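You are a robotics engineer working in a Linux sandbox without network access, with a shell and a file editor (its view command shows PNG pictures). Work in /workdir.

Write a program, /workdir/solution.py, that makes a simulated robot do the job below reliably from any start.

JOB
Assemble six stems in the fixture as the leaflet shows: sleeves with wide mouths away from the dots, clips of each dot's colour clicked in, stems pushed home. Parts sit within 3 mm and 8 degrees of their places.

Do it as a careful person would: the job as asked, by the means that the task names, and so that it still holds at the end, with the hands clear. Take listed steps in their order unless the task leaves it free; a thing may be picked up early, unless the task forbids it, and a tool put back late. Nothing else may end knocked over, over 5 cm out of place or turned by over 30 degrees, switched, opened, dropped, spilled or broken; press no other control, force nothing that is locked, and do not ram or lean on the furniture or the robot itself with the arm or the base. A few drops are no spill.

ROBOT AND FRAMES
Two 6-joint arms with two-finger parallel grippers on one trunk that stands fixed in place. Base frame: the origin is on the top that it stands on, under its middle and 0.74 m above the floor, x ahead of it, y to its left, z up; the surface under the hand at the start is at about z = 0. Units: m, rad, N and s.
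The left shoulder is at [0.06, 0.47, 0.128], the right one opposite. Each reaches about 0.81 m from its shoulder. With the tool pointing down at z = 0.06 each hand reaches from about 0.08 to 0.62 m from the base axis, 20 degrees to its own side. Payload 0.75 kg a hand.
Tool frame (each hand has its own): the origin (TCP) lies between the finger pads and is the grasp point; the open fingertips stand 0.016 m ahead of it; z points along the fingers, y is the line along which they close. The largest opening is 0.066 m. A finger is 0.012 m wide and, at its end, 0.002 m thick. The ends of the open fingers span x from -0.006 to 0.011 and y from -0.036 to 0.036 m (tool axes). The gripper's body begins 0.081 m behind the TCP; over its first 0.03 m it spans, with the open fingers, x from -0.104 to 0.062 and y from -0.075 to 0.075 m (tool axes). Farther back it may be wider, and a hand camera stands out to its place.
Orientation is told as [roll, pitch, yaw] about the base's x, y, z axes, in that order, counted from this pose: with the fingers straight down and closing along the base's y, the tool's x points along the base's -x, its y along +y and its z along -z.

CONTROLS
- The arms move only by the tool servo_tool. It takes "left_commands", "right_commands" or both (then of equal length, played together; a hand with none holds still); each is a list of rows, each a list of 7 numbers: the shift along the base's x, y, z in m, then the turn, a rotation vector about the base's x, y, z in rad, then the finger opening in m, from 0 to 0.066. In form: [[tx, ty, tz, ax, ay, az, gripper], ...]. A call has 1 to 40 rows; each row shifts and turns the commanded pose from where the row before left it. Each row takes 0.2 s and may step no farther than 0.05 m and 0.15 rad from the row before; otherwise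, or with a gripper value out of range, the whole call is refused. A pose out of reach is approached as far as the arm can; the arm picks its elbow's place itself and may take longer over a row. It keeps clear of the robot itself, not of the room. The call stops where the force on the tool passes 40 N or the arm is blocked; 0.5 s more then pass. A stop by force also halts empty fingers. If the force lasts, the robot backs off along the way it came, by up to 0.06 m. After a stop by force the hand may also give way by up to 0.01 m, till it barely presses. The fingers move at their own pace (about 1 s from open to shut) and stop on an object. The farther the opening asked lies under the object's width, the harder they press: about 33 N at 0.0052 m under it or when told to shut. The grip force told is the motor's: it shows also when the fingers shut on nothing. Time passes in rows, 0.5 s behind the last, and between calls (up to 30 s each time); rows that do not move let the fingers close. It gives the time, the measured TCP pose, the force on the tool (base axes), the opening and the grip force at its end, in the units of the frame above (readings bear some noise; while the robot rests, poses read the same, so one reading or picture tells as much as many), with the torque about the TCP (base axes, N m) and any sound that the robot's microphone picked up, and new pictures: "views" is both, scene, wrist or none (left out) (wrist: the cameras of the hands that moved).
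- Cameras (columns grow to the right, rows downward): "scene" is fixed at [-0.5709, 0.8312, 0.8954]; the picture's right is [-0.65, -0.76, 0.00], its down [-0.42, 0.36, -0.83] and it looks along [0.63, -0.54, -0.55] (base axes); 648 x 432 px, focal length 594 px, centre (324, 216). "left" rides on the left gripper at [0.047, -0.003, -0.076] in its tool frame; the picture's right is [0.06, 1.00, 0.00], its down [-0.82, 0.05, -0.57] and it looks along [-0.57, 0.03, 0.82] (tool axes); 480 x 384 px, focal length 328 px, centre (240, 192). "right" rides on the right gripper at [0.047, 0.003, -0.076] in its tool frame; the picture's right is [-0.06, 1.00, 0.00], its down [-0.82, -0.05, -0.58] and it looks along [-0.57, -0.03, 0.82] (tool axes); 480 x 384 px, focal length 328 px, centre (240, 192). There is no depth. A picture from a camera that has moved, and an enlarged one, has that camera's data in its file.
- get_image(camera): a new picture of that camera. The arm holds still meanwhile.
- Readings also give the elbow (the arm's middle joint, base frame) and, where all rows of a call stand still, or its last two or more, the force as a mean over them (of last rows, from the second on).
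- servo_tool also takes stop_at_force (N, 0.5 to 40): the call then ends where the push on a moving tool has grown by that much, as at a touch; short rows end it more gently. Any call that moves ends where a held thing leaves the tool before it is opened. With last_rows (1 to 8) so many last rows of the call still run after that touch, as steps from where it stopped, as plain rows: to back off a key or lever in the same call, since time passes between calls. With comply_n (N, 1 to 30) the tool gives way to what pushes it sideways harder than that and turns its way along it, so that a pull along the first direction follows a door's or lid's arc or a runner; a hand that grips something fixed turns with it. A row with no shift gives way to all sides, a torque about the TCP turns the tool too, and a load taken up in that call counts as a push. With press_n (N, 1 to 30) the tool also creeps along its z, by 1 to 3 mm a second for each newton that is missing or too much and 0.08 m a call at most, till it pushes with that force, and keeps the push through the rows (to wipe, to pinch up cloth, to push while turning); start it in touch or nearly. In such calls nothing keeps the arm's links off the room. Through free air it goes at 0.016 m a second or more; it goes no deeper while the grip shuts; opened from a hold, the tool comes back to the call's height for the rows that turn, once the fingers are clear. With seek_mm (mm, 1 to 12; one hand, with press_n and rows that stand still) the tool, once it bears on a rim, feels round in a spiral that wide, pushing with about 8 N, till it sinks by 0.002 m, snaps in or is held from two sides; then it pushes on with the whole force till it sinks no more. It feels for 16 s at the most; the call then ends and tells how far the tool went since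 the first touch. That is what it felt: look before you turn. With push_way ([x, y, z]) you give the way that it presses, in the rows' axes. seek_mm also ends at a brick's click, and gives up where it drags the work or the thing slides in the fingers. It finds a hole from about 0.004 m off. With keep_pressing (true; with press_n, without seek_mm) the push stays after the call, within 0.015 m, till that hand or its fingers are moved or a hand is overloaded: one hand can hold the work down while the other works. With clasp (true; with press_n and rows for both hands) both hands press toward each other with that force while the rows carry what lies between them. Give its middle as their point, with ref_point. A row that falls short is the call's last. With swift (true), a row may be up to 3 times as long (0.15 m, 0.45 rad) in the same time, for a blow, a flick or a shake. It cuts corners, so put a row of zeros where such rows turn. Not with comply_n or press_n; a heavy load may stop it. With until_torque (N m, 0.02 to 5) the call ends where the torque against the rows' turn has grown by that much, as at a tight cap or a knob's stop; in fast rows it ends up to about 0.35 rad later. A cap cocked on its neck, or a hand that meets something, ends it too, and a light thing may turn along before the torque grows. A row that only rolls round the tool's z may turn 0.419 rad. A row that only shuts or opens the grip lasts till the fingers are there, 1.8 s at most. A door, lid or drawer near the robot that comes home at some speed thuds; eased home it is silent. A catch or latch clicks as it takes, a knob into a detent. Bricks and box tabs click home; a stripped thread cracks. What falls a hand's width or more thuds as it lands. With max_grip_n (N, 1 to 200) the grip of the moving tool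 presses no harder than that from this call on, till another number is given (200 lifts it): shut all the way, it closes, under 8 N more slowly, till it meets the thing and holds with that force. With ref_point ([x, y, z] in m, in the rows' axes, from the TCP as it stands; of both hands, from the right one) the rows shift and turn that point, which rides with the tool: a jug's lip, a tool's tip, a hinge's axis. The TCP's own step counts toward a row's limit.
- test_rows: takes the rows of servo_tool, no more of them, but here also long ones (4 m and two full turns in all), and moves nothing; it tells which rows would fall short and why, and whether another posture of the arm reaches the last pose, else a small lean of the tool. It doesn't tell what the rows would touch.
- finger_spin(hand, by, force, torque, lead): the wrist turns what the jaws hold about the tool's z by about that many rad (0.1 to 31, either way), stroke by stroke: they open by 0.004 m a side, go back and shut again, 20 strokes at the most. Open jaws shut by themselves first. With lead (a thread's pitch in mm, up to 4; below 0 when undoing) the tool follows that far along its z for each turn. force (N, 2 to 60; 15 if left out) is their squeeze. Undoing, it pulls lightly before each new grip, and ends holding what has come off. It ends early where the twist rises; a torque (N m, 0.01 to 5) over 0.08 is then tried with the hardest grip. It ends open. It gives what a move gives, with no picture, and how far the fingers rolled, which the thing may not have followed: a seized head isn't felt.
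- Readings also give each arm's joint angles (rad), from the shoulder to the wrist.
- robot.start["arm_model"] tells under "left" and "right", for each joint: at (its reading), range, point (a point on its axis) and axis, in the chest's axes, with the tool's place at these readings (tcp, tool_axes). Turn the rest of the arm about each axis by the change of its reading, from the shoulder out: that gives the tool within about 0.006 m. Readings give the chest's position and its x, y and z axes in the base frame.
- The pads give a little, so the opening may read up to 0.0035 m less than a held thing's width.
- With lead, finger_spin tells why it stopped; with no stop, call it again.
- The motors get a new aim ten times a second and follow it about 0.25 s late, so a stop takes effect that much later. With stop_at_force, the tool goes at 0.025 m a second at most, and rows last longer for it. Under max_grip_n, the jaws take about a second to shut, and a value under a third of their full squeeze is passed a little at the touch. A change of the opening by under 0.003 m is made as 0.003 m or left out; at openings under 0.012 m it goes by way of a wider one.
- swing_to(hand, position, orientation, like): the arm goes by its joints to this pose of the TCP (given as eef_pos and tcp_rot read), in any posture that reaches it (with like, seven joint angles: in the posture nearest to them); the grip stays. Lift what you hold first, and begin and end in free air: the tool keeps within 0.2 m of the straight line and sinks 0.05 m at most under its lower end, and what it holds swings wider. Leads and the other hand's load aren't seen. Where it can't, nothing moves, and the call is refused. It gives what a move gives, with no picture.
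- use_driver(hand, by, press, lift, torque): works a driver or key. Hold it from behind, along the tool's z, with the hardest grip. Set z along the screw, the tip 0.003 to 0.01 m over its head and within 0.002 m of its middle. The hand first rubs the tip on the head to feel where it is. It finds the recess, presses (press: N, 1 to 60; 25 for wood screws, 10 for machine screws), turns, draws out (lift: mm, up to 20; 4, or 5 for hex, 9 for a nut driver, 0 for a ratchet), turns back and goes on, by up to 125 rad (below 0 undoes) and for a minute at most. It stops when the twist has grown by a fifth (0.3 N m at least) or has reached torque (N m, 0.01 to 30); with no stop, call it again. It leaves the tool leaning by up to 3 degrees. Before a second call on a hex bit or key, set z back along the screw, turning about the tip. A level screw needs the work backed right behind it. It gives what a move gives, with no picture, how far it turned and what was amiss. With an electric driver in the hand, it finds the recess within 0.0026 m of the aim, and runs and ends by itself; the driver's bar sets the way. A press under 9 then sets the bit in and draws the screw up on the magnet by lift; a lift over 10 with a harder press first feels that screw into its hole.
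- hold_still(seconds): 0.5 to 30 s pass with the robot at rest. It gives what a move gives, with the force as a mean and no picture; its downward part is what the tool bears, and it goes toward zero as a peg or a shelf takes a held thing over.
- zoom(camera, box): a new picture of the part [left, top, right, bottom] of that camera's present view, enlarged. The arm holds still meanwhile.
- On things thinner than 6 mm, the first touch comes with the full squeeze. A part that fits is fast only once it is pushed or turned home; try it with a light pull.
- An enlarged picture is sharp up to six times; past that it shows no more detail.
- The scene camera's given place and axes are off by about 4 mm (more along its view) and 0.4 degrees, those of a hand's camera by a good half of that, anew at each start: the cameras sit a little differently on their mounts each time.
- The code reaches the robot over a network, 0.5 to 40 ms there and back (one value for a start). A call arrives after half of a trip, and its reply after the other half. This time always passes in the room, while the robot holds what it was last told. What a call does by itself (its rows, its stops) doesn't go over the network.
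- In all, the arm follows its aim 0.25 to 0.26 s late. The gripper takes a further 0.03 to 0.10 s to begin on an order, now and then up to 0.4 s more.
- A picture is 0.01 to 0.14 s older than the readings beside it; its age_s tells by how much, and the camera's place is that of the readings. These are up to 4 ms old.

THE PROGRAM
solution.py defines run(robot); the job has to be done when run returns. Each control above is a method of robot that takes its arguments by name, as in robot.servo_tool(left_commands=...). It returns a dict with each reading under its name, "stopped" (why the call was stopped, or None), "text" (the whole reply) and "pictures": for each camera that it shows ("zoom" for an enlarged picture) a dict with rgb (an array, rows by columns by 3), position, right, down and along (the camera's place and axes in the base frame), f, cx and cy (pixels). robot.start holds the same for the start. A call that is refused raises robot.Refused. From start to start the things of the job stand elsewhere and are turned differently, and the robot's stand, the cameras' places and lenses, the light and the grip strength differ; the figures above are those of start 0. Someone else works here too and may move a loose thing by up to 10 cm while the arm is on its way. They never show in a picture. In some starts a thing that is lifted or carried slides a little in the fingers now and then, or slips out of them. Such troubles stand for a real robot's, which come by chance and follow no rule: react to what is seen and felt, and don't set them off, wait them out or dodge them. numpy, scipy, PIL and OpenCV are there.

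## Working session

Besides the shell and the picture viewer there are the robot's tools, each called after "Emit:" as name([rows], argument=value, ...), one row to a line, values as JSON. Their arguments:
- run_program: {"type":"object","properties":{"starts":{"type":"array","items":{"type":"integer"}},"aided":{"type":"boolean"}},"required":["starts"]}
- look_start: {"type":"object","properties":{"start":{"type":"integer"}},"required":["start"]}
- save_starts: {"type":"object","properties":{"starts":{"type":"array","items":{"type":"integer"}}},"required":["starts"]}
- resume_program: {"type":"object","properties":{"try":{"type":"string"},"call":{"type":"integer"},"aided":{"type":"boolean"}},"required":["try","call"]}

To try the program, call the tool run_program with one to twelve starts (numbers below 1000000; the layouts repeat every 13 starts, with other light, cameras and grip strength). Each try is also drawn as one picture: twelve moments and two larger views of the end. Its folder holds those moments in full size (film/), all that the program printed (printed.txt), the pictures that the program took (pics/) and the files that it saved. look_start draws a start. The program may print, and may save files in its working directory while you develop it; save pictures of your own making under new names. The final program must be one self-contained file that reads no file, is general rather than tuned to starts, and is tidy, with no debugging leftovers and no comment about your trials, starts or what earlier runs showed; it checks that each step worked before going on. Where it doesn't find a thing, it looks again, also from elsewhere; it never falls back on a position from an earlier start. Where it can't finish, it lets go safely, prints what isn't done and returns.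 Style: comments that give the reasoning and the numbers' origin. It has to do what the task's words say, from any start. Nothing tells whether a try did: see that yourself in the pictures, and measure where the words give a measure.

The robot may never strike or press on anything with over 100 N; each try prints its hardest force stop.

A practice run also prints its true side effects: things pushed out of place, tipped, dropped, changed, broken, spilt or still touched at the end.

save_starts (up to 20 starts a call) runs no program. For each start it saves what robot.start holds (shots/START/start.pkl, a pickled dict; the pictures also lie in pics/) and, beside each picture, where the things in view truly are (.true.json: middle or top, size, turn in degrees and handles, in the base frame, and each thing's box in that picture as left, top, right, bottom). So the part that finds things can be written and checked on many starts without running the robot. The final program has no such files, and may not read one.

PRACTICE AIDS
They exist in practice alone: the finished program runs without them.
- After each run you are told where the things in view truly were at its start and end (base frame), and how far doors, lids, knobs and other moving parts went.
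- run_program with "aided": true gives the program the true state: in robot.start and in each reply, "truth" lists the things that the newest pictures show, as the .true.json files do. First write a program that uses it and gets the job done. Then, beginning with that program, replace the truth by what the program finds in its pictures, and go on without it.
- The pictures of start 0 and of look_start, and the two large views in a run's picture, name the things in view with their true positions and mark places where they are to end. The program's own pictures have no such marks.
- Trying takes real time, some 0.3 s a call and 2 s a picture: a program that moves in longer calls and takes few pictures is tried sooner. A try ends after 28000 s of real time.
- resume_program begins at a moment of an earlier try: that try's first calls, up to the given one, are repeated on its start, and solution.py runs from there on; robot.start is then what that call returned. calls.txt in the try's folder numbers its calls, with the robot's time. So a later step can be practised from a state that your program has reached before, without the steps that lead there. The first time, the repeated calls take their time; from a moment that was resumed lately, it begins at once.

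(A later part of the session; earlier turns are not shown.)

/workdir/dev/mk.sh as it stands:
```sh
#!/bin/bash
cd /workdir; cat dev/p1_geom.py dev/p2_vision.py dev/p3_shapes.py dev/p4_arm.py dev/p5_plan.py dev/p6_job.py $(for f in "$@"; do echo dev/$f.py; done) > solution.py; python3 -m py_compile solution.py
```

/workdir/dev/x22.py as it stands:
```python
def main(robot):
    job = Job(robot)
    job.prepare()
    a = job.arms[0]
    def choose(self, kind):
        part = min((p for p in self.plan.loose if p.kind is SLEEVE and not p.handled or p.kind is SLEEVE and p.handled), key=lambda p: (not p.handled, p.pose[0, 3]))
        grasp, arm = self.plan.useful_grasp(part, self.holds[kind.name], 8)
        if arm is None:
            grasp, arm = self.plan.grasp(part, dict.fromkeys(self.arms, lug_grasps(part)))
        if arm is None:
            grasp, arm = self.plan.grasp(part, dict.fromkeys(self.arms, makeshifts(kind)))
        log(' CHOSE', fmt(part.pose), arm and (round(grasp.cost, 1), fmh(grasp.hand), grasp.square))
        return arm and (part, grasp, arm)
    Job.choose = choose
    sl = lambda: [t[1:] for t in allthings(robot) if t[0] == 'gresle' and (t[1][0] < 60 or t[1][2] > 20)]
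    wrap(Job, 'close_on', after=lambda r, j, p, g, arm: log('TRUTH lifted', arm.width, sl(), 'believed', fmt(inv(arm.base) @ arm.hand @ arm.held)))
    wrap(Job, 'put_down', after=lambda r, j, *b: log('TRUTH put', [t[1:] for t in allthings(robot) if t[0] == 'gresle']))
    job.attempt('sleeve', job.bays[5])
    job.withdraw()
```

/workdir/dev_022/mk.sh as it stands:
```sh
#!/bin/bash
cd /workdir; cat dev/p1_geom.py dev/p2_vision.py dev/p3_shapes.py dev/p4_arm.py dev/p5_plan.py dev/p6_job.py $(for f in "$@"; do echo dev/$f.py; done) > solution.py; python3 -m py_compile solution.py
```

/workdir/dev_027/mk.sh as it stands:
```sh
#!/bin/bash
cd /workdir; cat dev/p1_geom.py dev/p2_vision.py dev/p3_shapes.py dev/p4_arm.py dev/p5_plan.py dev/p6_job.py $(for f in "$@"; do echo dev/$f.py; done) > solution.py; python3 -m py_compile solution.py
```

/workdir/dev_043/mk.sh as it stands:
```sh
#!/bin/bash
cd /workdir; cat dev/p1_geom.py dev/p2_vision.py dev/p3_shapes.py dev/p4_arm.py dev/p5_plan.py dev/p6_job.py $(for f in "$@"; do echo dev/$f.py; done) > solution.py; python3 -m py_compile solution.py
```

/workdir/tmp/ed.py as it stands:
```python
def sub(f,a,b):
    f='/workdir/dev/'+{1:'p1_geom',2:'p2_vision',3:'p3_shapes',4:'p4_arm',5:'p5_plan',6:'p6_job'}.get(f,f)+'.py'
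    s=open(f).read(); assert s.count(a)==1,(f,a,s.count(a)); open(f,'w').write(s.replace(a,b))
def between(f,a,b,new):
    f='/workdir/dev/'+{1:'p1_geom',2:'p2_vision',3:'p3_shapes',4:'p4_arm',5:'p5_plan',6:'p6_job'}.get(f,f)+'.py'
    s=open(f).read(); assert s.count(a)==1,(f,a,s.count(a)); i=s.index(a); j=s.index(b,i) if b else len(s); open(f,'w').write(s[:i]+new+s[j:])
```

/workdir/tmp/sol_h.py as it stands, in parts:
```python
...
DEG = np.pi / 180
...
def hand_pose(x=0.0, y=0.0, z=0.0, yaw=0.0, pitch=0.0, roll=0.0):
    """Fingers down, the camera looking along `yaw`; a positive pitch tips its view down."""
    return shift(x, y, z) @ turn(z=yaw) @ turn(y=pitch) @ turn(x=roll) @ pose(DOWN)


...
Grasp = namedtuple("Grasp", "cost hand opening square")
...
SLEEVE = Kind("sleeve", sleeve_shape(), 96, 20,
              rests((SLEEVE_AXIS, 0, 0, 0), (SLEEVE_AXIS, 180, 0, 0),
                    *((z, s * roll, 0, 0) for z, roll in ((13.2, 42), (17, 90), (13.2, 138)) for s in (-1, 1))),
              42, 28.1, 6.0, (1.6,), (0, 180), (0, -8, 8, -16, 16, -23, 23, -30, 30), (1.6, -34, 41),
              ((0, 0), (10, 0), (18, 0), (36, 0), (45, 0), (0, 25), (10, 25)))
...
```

Emit:
run_program(starts=[4,7,8,134,137,138], aided=true)

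```text
start 4: the program crashed; ended at 247 s after 104 calls; force stops 0; side effects: none; picture: runs/058_start4/film.png
truly, at the start (base frame, m): large grey sleeve middle [0.272, -0.191, 0.013], turned -84.0 degrees; thick orange stem middle [0.206, 0.293, 0.006], turned -91.0 degrees; large grey sleeve middle [0.0, -0.272, 0.013], turned 98.0 degrees; thick orange stem middle [0.245, 0.305, 0.006], turned -90.0 degrees; large grey sleeve middle [0.494, -0.407, 0.013], turned 162.0 degrees; thick orange stem middle [0.097, 0.195, 0.006], turned 130.0 degrees; large grey sleeve middle [0.405, -0.497, 0.013], turned -14.0 degrees; thick orange stem middle [0.312, 0.252, 0.006], turned -93.0 degrees; large grey sleeve middle [0.389, -0.231, 0.013], turned -32.0 degrees; thick orange stem middle [0.374, 0.32, 0.006], turned -95.0 degrees; large grey sleeve middle [0.294, -0.335, 0.013], turned 179.0 degrees; thick orange stem middle [0.483, 0.374, 0.006], turned 114.0 degrees; red clip middle [0.183, -0.178, 0.02], turned -93.0 degrees; green clip middle [0.175, -0.329, 0.02], turned -93.0 degrees; blue clip middle [0.177, -0.291, 0.02], turned -93.0 degrees; red clip middle [0.181, -0.216, 0.02], turned -93.0 degrees
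truly, at the end (base frame, m): large grey sleeve middle [0.272, -0.191, 0.013], turned -84.0 degrees; thick orange stem middle [0.206, 0.293, 0.006], turned -91.0 degrees; large grey sleeve middle [0.0, -0.272, 0.013], turned 98.0 degrees; thick orange stem middle [0.245, 0.305, 0.006], turned -90.0 degrees; large grey sleeve middle [0.494, -0.407, 0.013], turned 162.0 degrees; thick orange stem middle [0.097, 0.195, 0.006], turned 130.0 degrees; large grey sleeve middle [0.405, -0.497, 0.013], turned -14.0 degrees; thick orange stem middle [0.312, 0.252, 0.006], turned -93.0 degrees; large grey sleeve middle [0.389, -0.231, 0.013], turned -32.0 degrees; thick orange stem middle [0.374, 0.32, 0.006], turned -95.0 degrees; large grey sleeve middle [0.294, -0.335, 0.013], turned 179.0 degrees; thick orange stem middle [0.483, 0.374, 0.006], turned 114.0 degrees; red clip middle [0.183, -0.178, 0.02], turned -93.0 degrees; green clip middle [0.175, -0.329, 0.02], turned -93.0 degrees; blue clip middle [0.177, -0.291, 0.02], turned -93.0 degrees; red clip middle [0.181, -0.216, 0.02], turned -93.0 degrees
Bay 6: no sleeve is to be found.
Bay 6: no sleeve is to be found.
Bay 6: no sleeve is to be found.
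Bay 6: no sleeve is to be found.
Bay 6: no sleeve is to be found.
Bay 6: no sleeve is to be found.
Bay 6: no sleeve is to be found.
Bay 6: no sleeve is to be found.
Bay 6: no sleeve is to be found.
Bay 6: no sleeve is to be found.
Bay 6: no sleeve is to be found.
Bay 6: no sleeve is to be found.
Traceback (most recent call last):
  File "solution.py", line 2137, in run
    try: main(Spy(robot))
         ~~~~^^^^^^^^^^^^
  File "solution.py", line 2157, in main
    job.attempt('sleeve', job.bays[5])
    ~~~~~~~~~~~^^^^^^^^^^^^^^^^^^^^^^^
  File "solution.py", line 2102, in g
    r = f(*a, **k)
  File "solution.py", line 1965, in attempt
    raise Mishap(f"bay {bay.number + 1} can't be finished")
<run_path>.Mishap: bay 6 can't be finished

start 7: the program crashed; ended at 240 s after 107 calls; force stops 0; side effects: none; picture: runs/058_start7/film.png
truly, at the start (base frame, m): large grey sleeve middle [0.34, -0.191, 0.013], turned -87.0 degrees; thick orange stem middle [0.214, 0.333, 0.006], turned -96.0 degrees; large grey sleeve middle [0.303, -0.414, 0.013], turned 54.0 degrees; thick orange stem middle [0.147, 0.191, 0.006], turned -97.0 degrees; large grey sleeve middle [0.426, -0.428, 0.013], turned 1.0 degrees; thick orange stem middle [0.291, 0.358, 0.006], turned -86.0 degrees; large grey sleeve middle [-0.004, -0.236, 0.013], turned 74.0 degrees; thick orange stem middle [0.34, 0.399, 0.006], turned -94.0 degrees; large grey sleeve middle [0.432, -0.166, 0.013], turned -64.0 degrees; thick orange stem middle [0.385, 0.297, 0.006], turned -89.0 degrees; large grey sleeve middle [0.473, -0.281, 0.013], turned -168.0 degrees; thick orange stem middle [0.489, 0.413, 0.006], turned -91.0 degrees; red clip middle [0.211, -0.205, 0.02], turned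 -96.0 degrees; blue clip middle [0.203, -0.281, 0.02], turned -96.0 degrees; green clip middle [0.194, -0.357, 0.02], turned -96.0 degrees; blue clip middle [0.198, -0.319, 0.02], turned -96.0 degrees
truly, at the end (base frame, m): large grey sleeve middle [0.34, -0.191, 0.013], turned -87.0 degrees; thick orange stem middle [0.214, 0.333, 0.006], turned -96.0 degrees; large grey sleeve middle [0.303, -0.414, 0.013], turned 54.0 degrees; thick orange stem middle [0.147, 0.191, 0.006], turned -97.0 degrees; large grey sleeve middle [0.426, -0.428, 0.013], turned 1.0 degrees; thick orange stem middle [0.291, 0.358, 0.006], turned -86.0 degrees; large grey sleeve middle [-0.004, -0.236, 0.013], turned 74.0 degrees; thick orange stem middle [0.34, 0.399, 0.006], turned -94.0 degrees; large grey sleeve middle [0.432, -0.166, 0.013], turned -64.0 degrees; thick orange stem middle [0.385, 0.297, 0.006], turned -89.0 degrees; large grey sleeve middle [0.473, -0.281, 0.013], turned -168.0 degrees; thick orange stem middle [0.489, 0.413, 0.006], turned -91.0 degrees; red clip middle [0.211, -0.205, 0.02], turned -96.0 degrees; blue clip middle [0.203, -0.281, 0.02], turned -96.0 degrees; green clip middle [0.194, -0.357, 0.02], turned -96.0 degrees; blue clip middle [0.198, -0.319, 0.02], turned -96.0 degrees
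Bay 6: no sleeve is to be found.
Bay 6: no sleeve is to be found.
Bay 6: no sleeve is to be found.
Bay 6: no sleeve is to be found.
Bay 6: no sleeve is to be found.
Bay 6: no sleeve is to be found.
Bay 6: no sleeve is to be found.
Bay 6: no sleeve is to be found.
Bay 6: no sleeve is to be found.
Bay 6: no sleeve is to be found.
Bay 6: no sleeve is to be found.
Bay 6: no sleeve is to be found.
Traceback (most recent call last):
  File "solution.py", line 2137, in run
    try: main(Spy(robot))
         ~~~~^^^^^^^^^^^^
  File "solution.py", line 2157, in main
    job.attempt('sleeve', job.bays[5])
    ~~~~~~~~~~~^^^^^^^^^^^^^^^^^^^^^^^
  File "solution.py", line 2102, in g
    r = f(*a, **k)
  File "solution.py", line 1965, in attempt
    raise Mishap(f"bay {bay.number + 1} can't be finished")
<run_path>.Mishap: bay 6 can't be finished

start 8: the program crashed; ended at 251 s after 108 calls; force stops 0; side effects: none; picture: runs/058_start8/film.png
truly, at the start (base frame, m): large grey sleeve middle [0.124, -0.053, 0.013], turned -92.0 degrees; thick orange stem middle [0.063, 0.258, 0.006], turned 161.0 degrees; large grey sleeve middle [0.513, -0.408, 0.013], turned 169.0 degrees; thick orange stem middle [0.483, 0.341, 0.006], turned 94.0 degrees; large grey sleeve middle [0.233, -0.137, 0.013], turned 1.0 degrees; thick orange stem middle [0.258, 0.307, 0.006], turned 86.0 degrees; large grey sleeve middle [0.412, -0.297, 0.013], turned -10.0 degrees; thick orange stem middle [0.352, 0.381, 0.006], turned -80.0 degrees; large grey sleeve middle [0.365, -0.173, 0.013], turned 132.0 degrees; thick orange stem middle [0.242, 0.121, 0.006], turned -167.0 degrees; large grey sleeve middle [-0.014, -0.213, 0.013], turned -111.0 degrees; thick orange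 stem middle [0.421, 0.288, 0.006], turned -90.0 degrees; clip board middle [0.211, -0.293, 0.008], turned -87.0 degrees; cordless inspection lamp middle [0.051, 0.739, 0.238], turned -145.0 degrees
truly, at the end (base frame, m): large grey sleeve middle [0.124, -0.053, 0.013], turned -92.0 degrees; thick orange stem middle [0.063, 0.258, 0.006], turned 161.0 degrees; large grey sleeve middle [0.513, -0.408, 0.013], turned 169.0 degrees; thick orange stem middle [0.483, 0.341, 0.006], turned 94.0 degrees; large grey sleeve middle [0.233, -0.137, 0.013], turned 1.0 degrees; thick orange stem middle [0.258, 0.307, 0.006], turned 86.0 degrees; large grey sleeve middle [0.412, -0.297, 0.013], turned -10.0 degrees; thick orange stem middle [0.352, 0.381, 0.006], turned -80.0 degrees; large grey sleeve middle [0.365, -0.173, 0.013], turned 132.0 degrees; thick orange stem middle [0.242, 0.121, 0.006], turned -167.0 degrees; large grey sleeve middle [-0.014, -0.213, 0.013], turned -111.0 degrees; thick orange stem middle [0.421, 0.288, 0.006], turned -90.0 degrees; red clip middle [0.206, -0.198, 0.02], turned -87.0 degrees; blue clip middle [0.21, -0.274, 0.02], turned -87.0 degrees; red clip middle [0.208, -0.236, 0.02], turned -87.0 degrees; clip board middle [0.211, -0.293, 0.008], turned -87.0 degrees
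Bay 6: no sleeve is to be found.
Bay 6: no sleeve is to be found.
Bay 6: no sleeve is to be found.
Bay 6: no sleeve is to be found.
Bay 6: no sleeve is to be found.
Bay 6: no sleeve is to be found.
Bay 6: no sleeve is to be found.
Bay 6: no sleeve is to be found.
Bay 6: no sleeve is to be found.
Bay 6: no sleeve is to be found.
Bay 6: no sleeve is to be found.
Bay 6: no sleeve is to be found.
Traceback (most recent call last):
  File "solution.py", line 2137, in run
    try: main(Spy(robot))
         ~~~~^^^^^^^^^^^^
  File "solution.py", line 2157, in main
    job.attempt('sleeve', job.bays[5])
    ~~~~~~~~~~~^^^^^^^^^^^^^^^^^^^^^^^
  File "solution.py", line 2102, in g
    r = f(*a, **k)
  File "solution.py", line 1965, in attempt
    raise Mishap(f"bay {bay.number + 1} can't be finished")
<run_path>.Mishap: bay 6 can't be finished

start 134: the program crashed; ended at 249 s after 104 calls; force stops 0; side effects: none; picture: runs/058_start134/film.png
truly, at the start (base frame, m): large grey sleeve middle [0.272, -0.191, 0.013], turned -84.0 degrees; thick orange stem middle [0.206, 0.293, 0.006], turned -91.0 degrees; large grey sleeve middle [0.0, -0.272, 0.013], turned 98.0 degrees; thick orange stem middle [0.245, 0.305, 0.006], turned -90.0 degrees; large grey sleeve middle [0.494, -0.407, 0.013], turned 162.0 degrees; thick orange stem middle [0.097, 0.195, 0.006], turned 130.0 degrees; large grey sleeve middle [0.405, -0.497, 0.013], turned -14.0 degrees; thick orange stem middle [0.312, 0.252, 0.006], turned -93.0 degrees; large grey sleeve middle [0.389, -0.231, 0.013], turned -32.0 degrees; thick orange stem middle [0.374, 0.32, 0.006], turned -95.0 degrees; large grey sleeve middle [0.294, -0.335, 0.013], turned 179.0 degrees; thick orange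 stem middle [0.483, 0.374, 0.006], turned 114.0 degrees; red clip middle [0.183, -0.178, 0.02], turned -93.0 degrees; blue clip middle [0.179, -0.253, 0.02], turned -93.0 degrees; green clip middle [0.175, -0.329, 0.02], turned -93.0 degrees; blue clip middle [0.177, -0.291, 0.02], turned -93.0 degrees
truly, at the end (base frame, m): large grey sleeve middle [0.272, -0.191, 0.013], turned -84.0 degrees; thick orange stem middle [0.206, 0.293, 0.006], turned -91.0 degrees; large grey sleeve middle [0.0, -0.272, 0.013], turned 98.0 degrees; thick orange stem middle [0.245, 0.305, 0.006], turned -90.0 degrees; large grey sleeve middle [0.494, -0.407, 0.013], turned 162.0 degrees; thick orange stem middle [0.097, 0.195, 0.006], turned 130.0 degrees; large grey sleeve middle [0.405, -0.497, 0.013], turned -14.0 degrees; thick orange stem middle [0.312, 0.252, 0.006], turned -93.0 degrees; large grey sleeve middle [0.389, -0.231, 0.013], turned -32.0 degrees; thick orange stem middle [0.374, 0.32, 0.006], turned -95.0 degrees; large grey sleeve middle [0.294, -0.335, 0.013], turned 179.0 degrees; thick orange stem middle [0.483, 0.374, 0.006], turned 114.0 degrees; red clip middle [0.183, -0.178, 0.02], turned -93.0 degrees; blue clip middle [0.179, -0.253, 0.02], turned -93.0 degrees; green clip middle [0.175, -0.329, 0.02], turned -93.0 degrees; blue clip middle [0.177, -0.291, 0.02], turned -93.0 degrees
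Bay 6: no sleeve is to be found.
Bay 6: no sleeve is to be found.
Bay 6: no sleeve is to be found.
Bay 6: no sleeve is to be found.
Bay 6: no sleeve is to be found.
Bay 6: no sleeve is to be found.
Bay 6: no sleeve is to be found.
Bay 6: no sleeve is to be found.
Bay 6: no sleeve is to be found.
Bay 6: no sleeve is to be found.
Bay 6: no sleeve is to be found.
Bay 6: no sleeve is to be found.
Traceback (most recent call last):
  File "solution.py", line 2137, in run
    try: main(Spy(robot))
         ~~~~^^^^^^^^^^^^
  File "solution.py", line 2157, in main
    job.attempt('sleeve', job.bays[5])
    ~~~~~~~~~~~^^^^^^^^^^^^^^^^^^^^^^^
  File "solution.py", line 2102, in g
    r = f(*a, **k)
  File "solution.py", line 1965, in attempt
    raise Mishap(f"bay {bay.number + 1} can't be finished")
<run_path>.Mishap: bay 6 can't be finished

start 137: the program ran to its end; ended at 231 s after 116 calls; force stops 0; side effects: none; picture: runs/058_start137/film.png
truly, at the start (base frame, m): large grey sleeve middle [0.34, -0.191, 0.013], turned -87.0 degrees; thick orange stem middle [0.214, 0.333, 0.006], turned -96.0 degrees; large grey sleeve middle [0.303, -0.414, 0.013], turned 54.0 degrees; thick orange stem middle [0.147, 0.191, 0.006], turned -98.0 degrees; large grey sleeve middle [0.426, -0.428, 0.013], turned 1.0 degrees; thick orange stem middle [0.292, 0.357, 0.006], turned -86.0 degrees; large grey sleeve middle [-0.004, -0.236, 0.013], turned 74.0 degrees; thick orange stem middle [0.34, 0.399, 0.006], turned -94.0 degrees; large grey sleeve middle [0.432, -0.166, 0.013], turned -64.0 degrees; thick orange stem middle [0.385, 0.297, 0.006], turned -89.0 degrees; large grey sleeve middle [0.473, -0.281, 0.013], turned -168.0 degrees; thick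 orange stem middle [0.489, 0.413, 0.006], turned -91.0 degrees; clip board middle [0.2, -0.3, 0.008], turned -96.0 degrees; cordless inspection lamp middle [0.051, 0.739, 0.238], turned -145.0 degrees; cordless inspection lamp switch middle [0.054, 0.654, 0.032], slid to -0.0 (shut 0.0, open 0.002)
truly, at the end (base frame, m): large grey sleeve middle [0.34, -0.191, 0.013], turned -87.0 degrees; thick orange stem middle [0.214, 0.333, 0.006], turned -96.0 degrees; large grey sleeve middle [0.303, -0.414, 0.013], turned 54.0 degrees; thick orange stem middle [0.147, 0.191, 0.006], turned -98.0 degrees; large grey sleeve middle [0.426, -0.428, 0.013], turned 1.0 degrees; thick orange stem middle [0.292, 0.357, 0.006], turned -86.0 degrees; large grey sleeve middle [0.435, 0.002, 0.043], turned -90.0 degrees; thick orange stem middle [0.34, 0.399, 0.006], turned -94.0 degrees; large grey sleeve middle [0.432, -0.166, 0.013], turned -64.0 degrees; thick orange stem middle [0.385, 0.297, 0.006], turned -89.0 degrees; large grey sleeve middle [0.473, -0.281, 0.013], turned -168.0 degrees; thick orange stem middle [0.489, 0.413, 0.006], turned -91.0 degrees; red clip middle [0.211, -0.206, 0.02], turned -96.0 degrees; blue clip middle [0.202, -0.281, 0.02], turned -96.0 degrees; red clip middle [0.207, -0.243, 0.02], turned -96.0 degrees; clip board middle [0.2, -0.3, 0.008], turned -96.0 degrees
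truly, parts that move: cordless inspection lamp switch slides from 0 (shut) to 2 (open) mm: -0 at the start, -0 to -0 on the way, -0 at the end

start 138: the program crashed; ended at 250 s after 108 calls; force stops 0; side effects: none; picture: runs/058_start138/film.png
truly, at the start (base frame, m): large grey sleeve middle [0.124, -0.052, 0.013], turned -92.0 degrees; thick orange stem middle [0.063, 0.259, 0.006], turned 161.0 degrees; large grey sleeve middle [0.513, -0.407, 0.013], turned 169.0 degrees; thick orange stem middle [0.483, 0.341, 0.006], turned 94.0 degrees; large grey sleeve middle [0.233, -0.137, 0.013], turned 1.0 degrees; thick orange stem middle [0.258, 0.307, 0.006], turned 86.0 degrees; large grey sleeve middle [0.412, -0.296, 0.013], turned -10.0 degrees; thick orange stem middle [0.352, 0.381, 0.006], turned -80.0 degrees; large grey sleeve middle [0.365, -0.172, 0.013], turned 132.0 degrees; thick orange stem middle [0.242, 0.121, 0.006], turned -167.0 degrees; large grey sleeve middle [-0.014, -0.213, 0.013], turned -111.0 degrees; thick orange stem middle [0.421, 0.289, 0.006], turned -90.0 degrees; red clip middle [0.206, -0.198, 0.02], turned -87.0 degrees; blue clip middle [0.21, -0.274, 0.02], turned -87.0 degrees; green clip middle [0.214, -0.35, 0.02], turned -87.0 degrees; green clip middle [0.216, -0.388, 0.02], turned -87.0 degrees
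truly, at the end (base frame, m): large grey sleeve middle [0.124, -0.052, 0.013], turned -92.0 degrees; thick orange stem middle [0.063, 0.259, 0.006], turned 161.0 degrees; large grey sleeve middle [0.513, -0.407, 0.013], turned 169.0 degrees; thick orange stem middle [0.483, 0.341, 0.006], turned 94.0 degrees; large grey sleeve middle [0.233, -0.137, 0.013], turned 1.0 degrees; thick orange stem middle [0.258, 0.307, 0.006], turned 86.0 degrees; large grey sleeve middle [0.412, -0.296, 0.013], turned -10.0 degrees; thick orange stem middle [0.352, 0.381, 0.006], turned -80.0 degrees; large grey sleeve middle [0.365, -0.172, 0.013], turned 132.0 degrees; thick orange stem middle [0.242, 0.121, 0.006], turned -167.0 degrees; large grey sleeve middle [-0.014, -0.213, 0.013], turned -111.0 degrees; thick orange stem middle [0.421, 0.289, 0.006], turned -90.0 degrees; red clip middle [0.206, -0.198, 0.02], turned -87.0 degrees; blue clip middle [0.21, -0.274, 0.02], turned -87.0 degrees; green clip middle [0.214, -0.35, 0.02], turned -87.0 degrees; green clip middle [0.216, -0.388, 0.02], turned -87.0 degrees
Bay 6: no sleeve is to be found.
Bay 6: no sleeve is to be found.
Bay 6: no sleeve is to be found.
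Bay 6: no sleeve is to be found.
Bay 6: no sleeve is to be found.
Bay 6: no sleeve is to be found.
Bay 6: no sleeve is to be found.
Bay 6: no sleeve is to be found.
Bay 6: no sleeve is to be found.
Bay 6: no sleeve is to be found.
Bay 6: no sleeve is to be found.
Bay 6: no sleeve is to be found.
Traceback (most recent call last):
  File "solution.py", line 2137, in run
    try: main(Spy(robot))
         ~~~~^^^^^^^^^^^^
  File "solution.py", line 2157, in main
    job.attempt('sleeve', job.bays[5])
    ~~~~~~~~~~~^^^^^^^^^^^^^^^^^^^^^^^
  File "solution.py", line 2102, in g
    r = f(*a, **k)
  File "solution.py", line 1965, in attempt
    raise Mishap(f"bay {bay.number + 1} can't be finished")
<run_path>.Mishap: bay 6 can't be finished
```

```bash
cd /workdir; for s in 4 7 8 137; do echo == $s; grep -E "PREPARED|CHOSE|TRUTH l|TRUTH p|MISHAP" runs/058_start$s/log.txt | cut -c1-420 | head -5; done
```

```text
== 4
[66 157s] PREPARED rbgbgr 19 (302.7,0.6,0.7|-0.0,-0.0,0.5) (302.5,4.7,0.3|-0.1,0.0,-0.2) [('sl', 174, -161, 17, 0.49), ('re', -133, -180, 20, 0.7), ('re', -134, -217, 20, 0.7), ('sl', 86, -499, 12, 0.69), ('sl', 175, -408, 12, 0.58), ('sl', 67, -234, 12, 0.67), ('sl', -27, -338, 12, 0.64), ('sl', -48, -193, 12, 0.69), ('sl', -315, -274, 12, 0.65), ('gr', -141, -331, 20, 0.59), ('bl', -139, -293, 20, 0.75), ('bl', -13
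[66 157s]  CHOSE (-470.4,564.1,17.0|-90.0,0.0,-179.4) None
[68 166s]  CHOSE (-470.4,564.1,17.0|-90.0,0.0,-179.4) None
[70 170s]  CHOSE (-470.4,564.1,17.0|-90.0,0.0,-179.4) None
[72 175s]  CHOSE (-470.4,564.1,17.0|-90.0,0.0,-179.4) None
== 7
[69 153s] PREPARED rbgbgr 19 (318.6,-4.3,0.4|-0.0,-0.0,-0.9) (314.4,3.4,-0.0|-0.0,-0.0,-0.4) [('sl', 159, -281, 12, 0.64), ('sl', 113, -426, 12, 0.67), ('sl', 118, -164, 12, 0.65), ('sl', -12, -414, 12, 0.66), ('sl', 27, -187, 12, 0.66), ('gr', -123, -393, 20, 0.72), ('gr', -119, -355, 20, 0.7), ('bl', -116, -318, 20, 0.71), ('sl', -317, -238, 12, 0.63), ('re', -109, -246, 20, 0.73), ('bl', -113, -283, 20, 0.71), ('r
[69 153s]  CHOSE (-620.5,394.7,13.2|-138.0,0.0,-180.0) None
[71 161s]  CHOSE (-620.5,394.7,13.2|-138.0,0.0,-180.0) None
[73 166s]  CHOSE (-620.5,394.7,13.2|-138.0,0.0,-180.0) None
[75 172s]  CHOSE (-620.5,394.7,13.2|-138.0,0.0,-180.0) None
== 8
[70 162s] PREPARED rbgbgr 19 (314.8,1.8,0.5|-0.0,0.0,-0.0) (313.9,0.6,0.4|0.0,-0.0,0.3) [('sl', 197, -410, 12, 0.54), ('sl', 95, -301, 12, 0.58), ('sl', 48, -178, 12, 0.66), ('sl', -83, -142, 12, 0.65), ('re', -110, -202, 20, 0.72), ('gr', -100, -391, 20, 0.72), ('gr', -102, -353, 20, 0.7), ('bl', -104, -315, 20, 0.69), ('sl', -329, -215, 12, 0.62), ('bl', -106, -277, 20, 0.73), ('sl', -191, -55, 12, 0.59), ('re', -1
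[70 162s]  CHOSE (-465.5,562.0,13.2|138.0,0.0,1.5) None
[72 173s]  CHOSE (-465.5,562.0,13.2|138.0,0.0,1.5) None
[74 178s]  CHOSE (-465.5,562.0,13.2|138.0,0.0,1.5) None
[76 183s]  CHOSE (-465.5,562.0,13.2|138.0,0.0,1.5) None
== 137
[69 153s] PREPARED rbgbgr 18 (318.7,-5.1,0.9|-0.0,0.0,-1.0) (314.6,2.7,0.1|-0.1,0.0,-0.5) [('sl', 158, -281, 12, 0.59), ('sl', 113, -426, 12, 0.6), ('sl', -11, -415, 12, 0.61), ('sl', 114, -164, 12, 0.6), ('sl', 24, -188, 12, 0.63), ('gr', -122, -355, 20, 0.71), ('gr', -126, -394, 20, 0.69), ('bl', -117, -317, 20, 0.7), ('sl', -318, -239, 12, 0.6), ('bl', -113, -284, 20, 0.74), ('re', -109, -245, 20, 0.73), ('re', -1
[69 153s]  CHOSE (-317.8,-238.8,12.5|0.0,0.0,74.4) (np.float64(7.2), '(19.2,-14.5,-2.0|0.0,-42.0,90.0)', False)
[81 179s] TRUTH lifted 9.0 [([60, -256, 93], 74.0, 0)] believed (65.2,-258.1,94.1|0.2,0.0,72.5)
[90 190s] TRUTH put [([340, -191, 13], -87.0, 0), ([303, -414, 13], 54.0, 0), ([426, -428, 13], 1.0, 0), ([95, -217, 13], 44.0, 0), ([432, -166, 13], -64.0, 0), ([473, -281, 13], -168.0, 0)]
[90 190s]  CHOSE (-214.5,-222.2,12.5|0.0,0.0,43.4) (np.float64(0.0), '(-2.7,0.0,-4.0|0.0,23.0,0.0)', True)
```

```bash
cd /workdir; sed -i 's/if p.kind is SLEEVE and not p.handled or p.kind is SLEEVE and p.handled/if p.kind is SLEEVE and p.pose[1, 3] < -100 and p.pose[0, 3] > -390/' dev/x22.py; dev/mk.sh hooks x22
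```

```text
(no output)
```

Emit:
run_program(starts=[4,8,134,138], aided=true)

```text
start 4: the program ran to its end; ended at 235 s after 114 calls; force stops 0; side effects: none; picture: runs/059_start4/film.png
truly, at the start (base frame, m): large grey sleeve middle [0.272, -0.191, 0.013], turned -84.0 degrees; thick orange stem middle [0.206, 0.293, 0.006], turned -91.0 degrees; large grey sleeve middle [0.0, -0.272, 0.013], turned 98.0 degrees; thick orange stem middle [0.245, 0.305, 0.006], turned -90.0 degrees; large grey sleeve middle [0.494, -0.407, 0.013], turned 162.0 degrees; thick orange stem middle [0.097, 0.195, 0.006], turned 130.0 degrees; large grey sleeve middle [0.405, -0.497, 0.013], turned -14.0 degrees; thick orange stem middle [0.312, 0.252, 0.006], turned -93.0 degrees; large grey sleeve middle [0.389, -0.231, 0.013], turned -32.0 degrees; thick orange stem middle [0.374, 0.32, 0.006], turned -95.0 degrees; large grey sleeve middle [0.294, -0.335, 0.013], turned 179.0 degrees; thick orange stem middle [0.483, 0.374, 0.006], turned 114.0 degrees; red clip middle [0.183, -0.178, 0.02], turned -93.0 degrees; green clip middle [0.175, -0.329, 0.02], turned -93.0 degrees; blue clip middle [0.177, -0.291, 0.02], turned -93.0 degrees; red clip middle [0.181, -0.216, 0.02], turned -93.0 degrees
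truly, at the end (base frame, m): large grey sleeve middle [0.272, -0.191, 0.013], turned -84.0 degrees; thick orange stem middle [0.206, 0.293, 0.006], turned -91.0 degrees; large grey sleeve middle [0.435, 0.002, 0.043], turned -90.0 degrees; thick orange stem middle [0.245, 0.305, 0.006], turned -90.0 degrees; large grey sleeve middle [0.494, -0.407, 0.013], turned 162.0 degrees; thick orange stem middle [0.097, 0.195, 0.006], turned 130.0 degrees; large grey sleeve middle [0.405, -0.497, 0.013], turned -14.0 degrees; thick orange stem middle [0.312, 0.252, 0.006], turned -93.0 degrees; large grey sleeve middle [0.389, -0.231, 0.013], turned -32.0 degrees; thick orange stem middle [0.374, 0.32, 0.006], turned -95.0 degrees; large grey sleeve middle [0.294, -0.335, 0.013], turned 179.0 degrees; thick orange stem middle [0.483, 0.374, 0.006], turned 114.0 degrees; red clip middle [0.183, -0.178, 0.02], turned -93.0 degrees; green clip middle [0.175, -0.329, 0.02], turned -93.0 degrees; blue clip middle [0.177, -0.291, 0.02], turned -93.0 degrees; red clip middle [0.181, -0.216, 0.02], turned -93.0 degrees

start 8: the program ran to its end; ended at 248 s after 120 calls; force stops 0; side effects: none; picture: runs/059_start8/film.png
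truly, at the start (base frame, m): large grey sleeve middle [0.124, -0.053, 0.013], turned -92.0 degrees; thick orange stem middle [0.063, 0.258, 0.006], turned 161.0 degrees; large grey sleeve middle [0.513, -0.408, 0.013], turned 169.0 degrees; thick orange stem middle [0.483, 0.341, 0.006], turned 94.0 degrees; large grey sleeve middle [0.233, -0.137, 0.013], turned 1.0 degrees; thick orange stem middle [0.258, 0.307, 0.006], turned 86.0 degrees; large grey sleeve middle [0.412, -0.297, 0.013], turned -10.0 degrees; thick orange stem middle [0.352, 0.381, 0.006], turned -80.0 degrees; large grey sleeve middle [0.365, -0.173, 0.013], turned 132.0 degrees; thick orange stem middle [0.242, 0.121, 0.006], turned -167.0 degrees; large grey sleeve middle [-0.014, -0.213, 0.013], turned -111.0 degrees; thick orange stem middle [0.421, 0.288, 0.006], turned -90.0 degrees; clip board middle [0.211, -0.293, 0.008], turned -87.0 degrees; cordless inspection lamp middle [0.051, 0.739, 0.238], turned -145.0 degrees
truly, at the end (base frame, m): large grey sleeve middle [0.124, -0.053, 0.013], turned -92.0 degrees; thick orange stem middle [0.063, 0.258, 0.006], turned 161.0 degrees; large grey sleeve middle [0.513, -0.408, 0.013], turned 169.0 degrees; thick orange stem middle [0.483, 0.341, 0.006], turned 94.0 degrees; large grey sleeve middle [0.233, -0.137, 0.013], turned 1.0 degrees; thick orange stem middle [0.258, 0.307, 0.006], turned 86.0 degrees; large grey sleeve middle [0.412, -0.297, 0.013], turned -10.0 degrees; thick orange stem middle [0.352, 0.381, 0.006], turned -80.0 degrees; large grey sleeve middle [0.365, -0.173, 0.013], turned 132.0 degrees; thick orange stem middle [0.242, 0.121, 0.006], turned -167.0 degrees; large grey sleeve middle [0.434, 0.002, 0.043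], turned -90.0 degrees; thick orange stem middle [0.421, 0.288, 0.006], turned -90.0 degrees; red clip middle [0.206, -0.198, 0.02], turned -87.0 degrees; blue clip middle [0.21, -0.274, 0.02], turned -87.0 degrees; red clip middle [0.208, -0.236, 0.02], turned -87.0 degrees; clip board middle [0.211, -0.293, 0.008], turned -87.0 degrees

start 134: the program ran to its end; ended at 243 s after 114 calls; force stops 0; side effects: none; picture: runs/059_start134/film.png
truly, at the start (base frame, m): large grey sleeve middle [0.272, -0.191, 0.013], turned -84.0 degrees; thick orange stem middle [0.206, 0.293, 0.006], turned -91.0 degrees; large grey sleeve middle [0.0, -0.272, 0.013], turned 98.0 degrees; thick orange stem middle [0.245, 0.305, 0.006], turned -90.0 degrees; large grey sleeve middle [0.494, -0.407, 0.013], turned 162.0 degrees; thick orange stem middle [0.097, 0.195, 0.006], turned 130.0 degrees; large grey sleeve middle [0.405, -0.497, 0.013], turned -14.0 degrees; thick orange stem middle [0.312, 0.252, 0.006], turned -93.0 degrees; large grey sleeve middle [0.389, -0.231, 0.013], turned -32.0 degrees; thick orange stem middle [0.374, 0.32, 0.006], turned -95.0 degrees; large grey sleeve middle [0.294, -0.335, 0.013], turned 179.0 degrees; thick orange stem middle [0.483, 0.374, 0.006], turned 114.0 degrees; red clip middle [0.183, -0.178, 0.02], turned -93.0 degrees; blue clip middle [0.179, -0.253, 0.02], turned -93.0 degrees; green clip middle [0.175, -0.329, 0.02], turned -93.0 degrees; blue clip middle [0.177, -0.291, 0.02], turned -93.0 degrees
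truly, at the end (base frame, m): large grey sleeve middle [0.272, -0.191, 0.013], turned -84.0 degrees; thick orange stem middle [0.206, 0.293, 0.006], turned -91.0 degrees; large grey sleeve middle [0.434, 0.002, 0.043], turned -90.0 degrees; thick orange stem middle [0.245, 0.305, 0.006], turned -90.0 degrees; large grey sleeve middle [0.494, -0.407, 0.013], turned 162.0 degrees; thick orange stem middle [0.097, 0.195, 0.006], turned 130.0 degrees; large grey sleeve middle [0.405, -0.497, 0.013], turned -14.0 degrees; thick orange stem middle [0.312, 0.252, 0.006], turned -93.0 degrees; large grey sleeve middle [0.389, -0.231, 0.013], turned -32.0 degrees; thick orange stem middle [0.374, 0.32, 0.006], turned -95.0 degrees; large grey sleeve middle [0.294, -0.335, 0.013], turned 179.0 degrees; thick orange stem middle [0.483, 0.374, 0.006], turned 114.0 degrees; red clip middle [0.183, -0.178, 0.02], turned -93.0 degrees; blue clip middle [0.179, -0.253, 0.02], turned -93.0 degrees; green clip middle [0.175, -0.329, 0.02], turned -93.0 degrees; blue clip middle [0.177, -0.291, 0.02], turned -93.0 degrees

start 138: the program ran to its end; ended at 243 s after 118 calls; force stops 0; side effects: none; picture: runs/059_start138/film.png
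truly, at the start (base frame, m): large grey sleeve middle [0.124, -0.052, 0.013], turned -92.0 degrees; thick orange stem middle [0.063, 0.259, 0.006], turned 161.0 degrees; large grey sleeve middle [0.513, -0.407, 0.013], turned 169.0 degrees; thick orange stem middle [0.483, 0.341, 0.006], turned 94.0 degrees; large grey sleeve middle [0.233, -0.137, 0.013], turned 1.0 degrees; thick orange stem middle [0.258, 0.307, 0.006], turned 86.0 degrees; large grey sleeve middle [0.412, -0.296, 0.013], turned -10.0 degrees; thick orange stem middle [0.352, 0.381, 0.006], turned -80.0 degrees; large grey sleeve middle [0.365, -0.172, 0.013], turned 132.0 degrees; thick orange stem middle [0.242, 0.121, 0.006], turned -167.0 degrees; large grey sleeve middle [-0.014, -0.213, 0.013], turned -111.0 degrees; thick orange stem middle [0.421, 0.289, 0.006], turned -90.0 degrees; red clip middle [0.206, -0.198, 0.02], turned -87.0 degrees; blue clip middle [0.21, -0.274, 0.02], turned -87.0 degrees; green clip middle [0.214, -0.35, 0.02], turned -87.0 degrees; green clip middle [0.216, -0.388, 0.02], turned -87.0 degrees
truly, at the end (base frame, m): large grey sleeve middle [0.124, -0.052, 0.013], turned -92.0 degrees; thick orange stem middle [0.063, 0.259, 0.006], turned 161.0 degrees; large grey sleeve middle [0.513, -0.407, 0.013], turned 169.0 degrees; thick orange stem middle [0.483, 0.341, 0.006], turned 94.0 degrees; large grey sleeve middle [0.233, -0.137, 0.013], turned 1.0 degrees; thick orange stem middle [0.258, 0.307, 0.006], turned 86.0 degrees; large grey sleeve middle [0.412, -0.296, 0.013], turned -10.0 degrees; thick orange stem middle [0.352, 0.381, 0.006], turned -80.0 degrees; large grey sleeve middle [0.365, -0.172, 0.013], turned 132.0 degrees; thick orange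 stem middle [0.242, 0.121, 0.006], turned -167.0 degrees; large grey sleeve middle [0.435, 0.002, 0.043], turned -90.0 degrees; thick orange stem middle [0.421, 0.289, 0.006], turned -90.0 degrees; red clip middle [0.206, -0.198, 0.02], turned -87.0 degrees; blue clip middle [0.21, -0.274, 0.02], turned -87.0 degrees; green clip middle [0.214, -0.35, 0.02], turned -87.0 degrees; green clip middle [0.216, -0.388, 0.02], turned -87.0 degrees
```

```bash
cd /workdir; for s in 4 8 134 138; do echo == $s; grep -E "CHOSE|TRUTH l|MISHAP" runs/059_start$s/log.txt | cut -c1-220 | head -9; done
```

```text
== 4
[66 150s]  CHOSE (-316.3,-273.9,12.5|0.0,0.0,98.6) (np.float64(7.2), '(19.2,-14.5,-2.0|0.0,-42.0,90.0)', False)
[78 177s] TRUTH lifted 8.8 [([65, -261, 92], 98.0, 0)] believed (58.7,-262.3,91.3|-0.0,0.0,98.0)
[88 193s]  CHOSE (-71.1,-437.0,12.5|0.0,0.0,67.7) (np.float64(0.0), '(-2.7,0.0,-4.0|0.0,23.0,0.0)', True)
[100 211s] TRUTH lifted 27.799999999999997 [([256, -401, 93], 68.0, 0)] believed (244.5,-402.6,92.9|-0.1,0.1,68.3)
== 8
[70 157s]  CHOSE (-329.7,-215.4,12.5|0.0,0.0,-111.5) (np.float64(11.0), '(19.2,14.5,-2.0|0.0,-48.0,-90.0)', False)
[82 186s] TRUTH lifted 8.8 [([64, -240, 93], -111.0, 1)] believed (65.0,-241.2,93.7|-0.7,0.1,-110.1)
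[91 201s]  CHOSE (-215.0,-173.0,12.5|0.0,0.0,-50.1) (np.float64(2.9), '(-2.7,0.0,-4.0|0.0,23.0,0.0)', True)
[106 227s] TRUTH lifted 27.799999999999997 [([111, -189, 55], -51.0, 1)] believed (110.5,-188.6,55.0|-0.2,-0.0,-51.0)
== 134
[66 156s]  CHOSE (-314.2,-274.3,12.5|0.0,0.0,99.2) (np.float64(7.2), '(19.2,-14.5,-2.0|0.0,-42.0,90.0)', False)
[78 185s] TRUTH lifted 8.8 [([66, -260, 93], 99.0, 0)] believed (58.3,-260.9,91.7|-0.1,0.1,98.0)
[88 201s]  CHOSE (-70.5,-435.9,12.5|0.0,0.0,67.7) (np.float64(0.0), '(-2.7,0.0,-4.0|0.0,23.0,0.0)', True)
[100 219s] TRUTH lifted 27.900000000000002 [([256, -403, 94], 68.0, 0)] believed (243.8,-403.2,93.5|-0.3,0.2,68.7)
== 138
[71 159s]  CHOSE (-329.0,-214.2,12.5|0.0,0.0,-111.3) (np.float64(10.5), '(19.2,14.5,-2.0|0.0,-48.0,-90.0)', False)
[83 188s] TRUTH lifted 8.8 [([65, -239, 93], -112.0, 1)] believed (68.6,-238.3,92.9|-0.4,0.1,-110.7)
[92 201s]  CHOSE (-211.3,-171.8,12.5|0.0,0.0,-50.6) (np.float64(2.9), '(-2.7,0.0,-4.0|0.0,23.0,0.0)', True)
[104 222s] TRUTH lifted 28.0 [([113, -187, 60], -52.0, 0)] believed (113.7,-185.9,59.8|0.0,-0.1,-52.2)
```

```bash
cd /workdir; cat > tmp/e.py <<'EOF'
import sys; sys.path.insert(0,'/workdir/tmp')
from ed import *
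between(5, "    return [Grasp(2 - pitch / 8, hand_pose(", "def rightings", '''    return [Grasp(2 - pitch / 8 + abs(skew) / 3, hand_pose(x, y, z - 2, (skew - np.sign(y) * 90) * DEG, pitch * DEG), 24, False)
            for (x, y, z), pitch, skew in product(lugs, (-42, -48, -54, -58), (0, -12, 12))
            if part.kind is SLEEVE and abs(y) > 9 and z > -1]


''')
EOF
python3 tmp/e.py; dev/mk.sh hooks; cp solution.py tmp/sol_h.py
```

```text
(no output)
```

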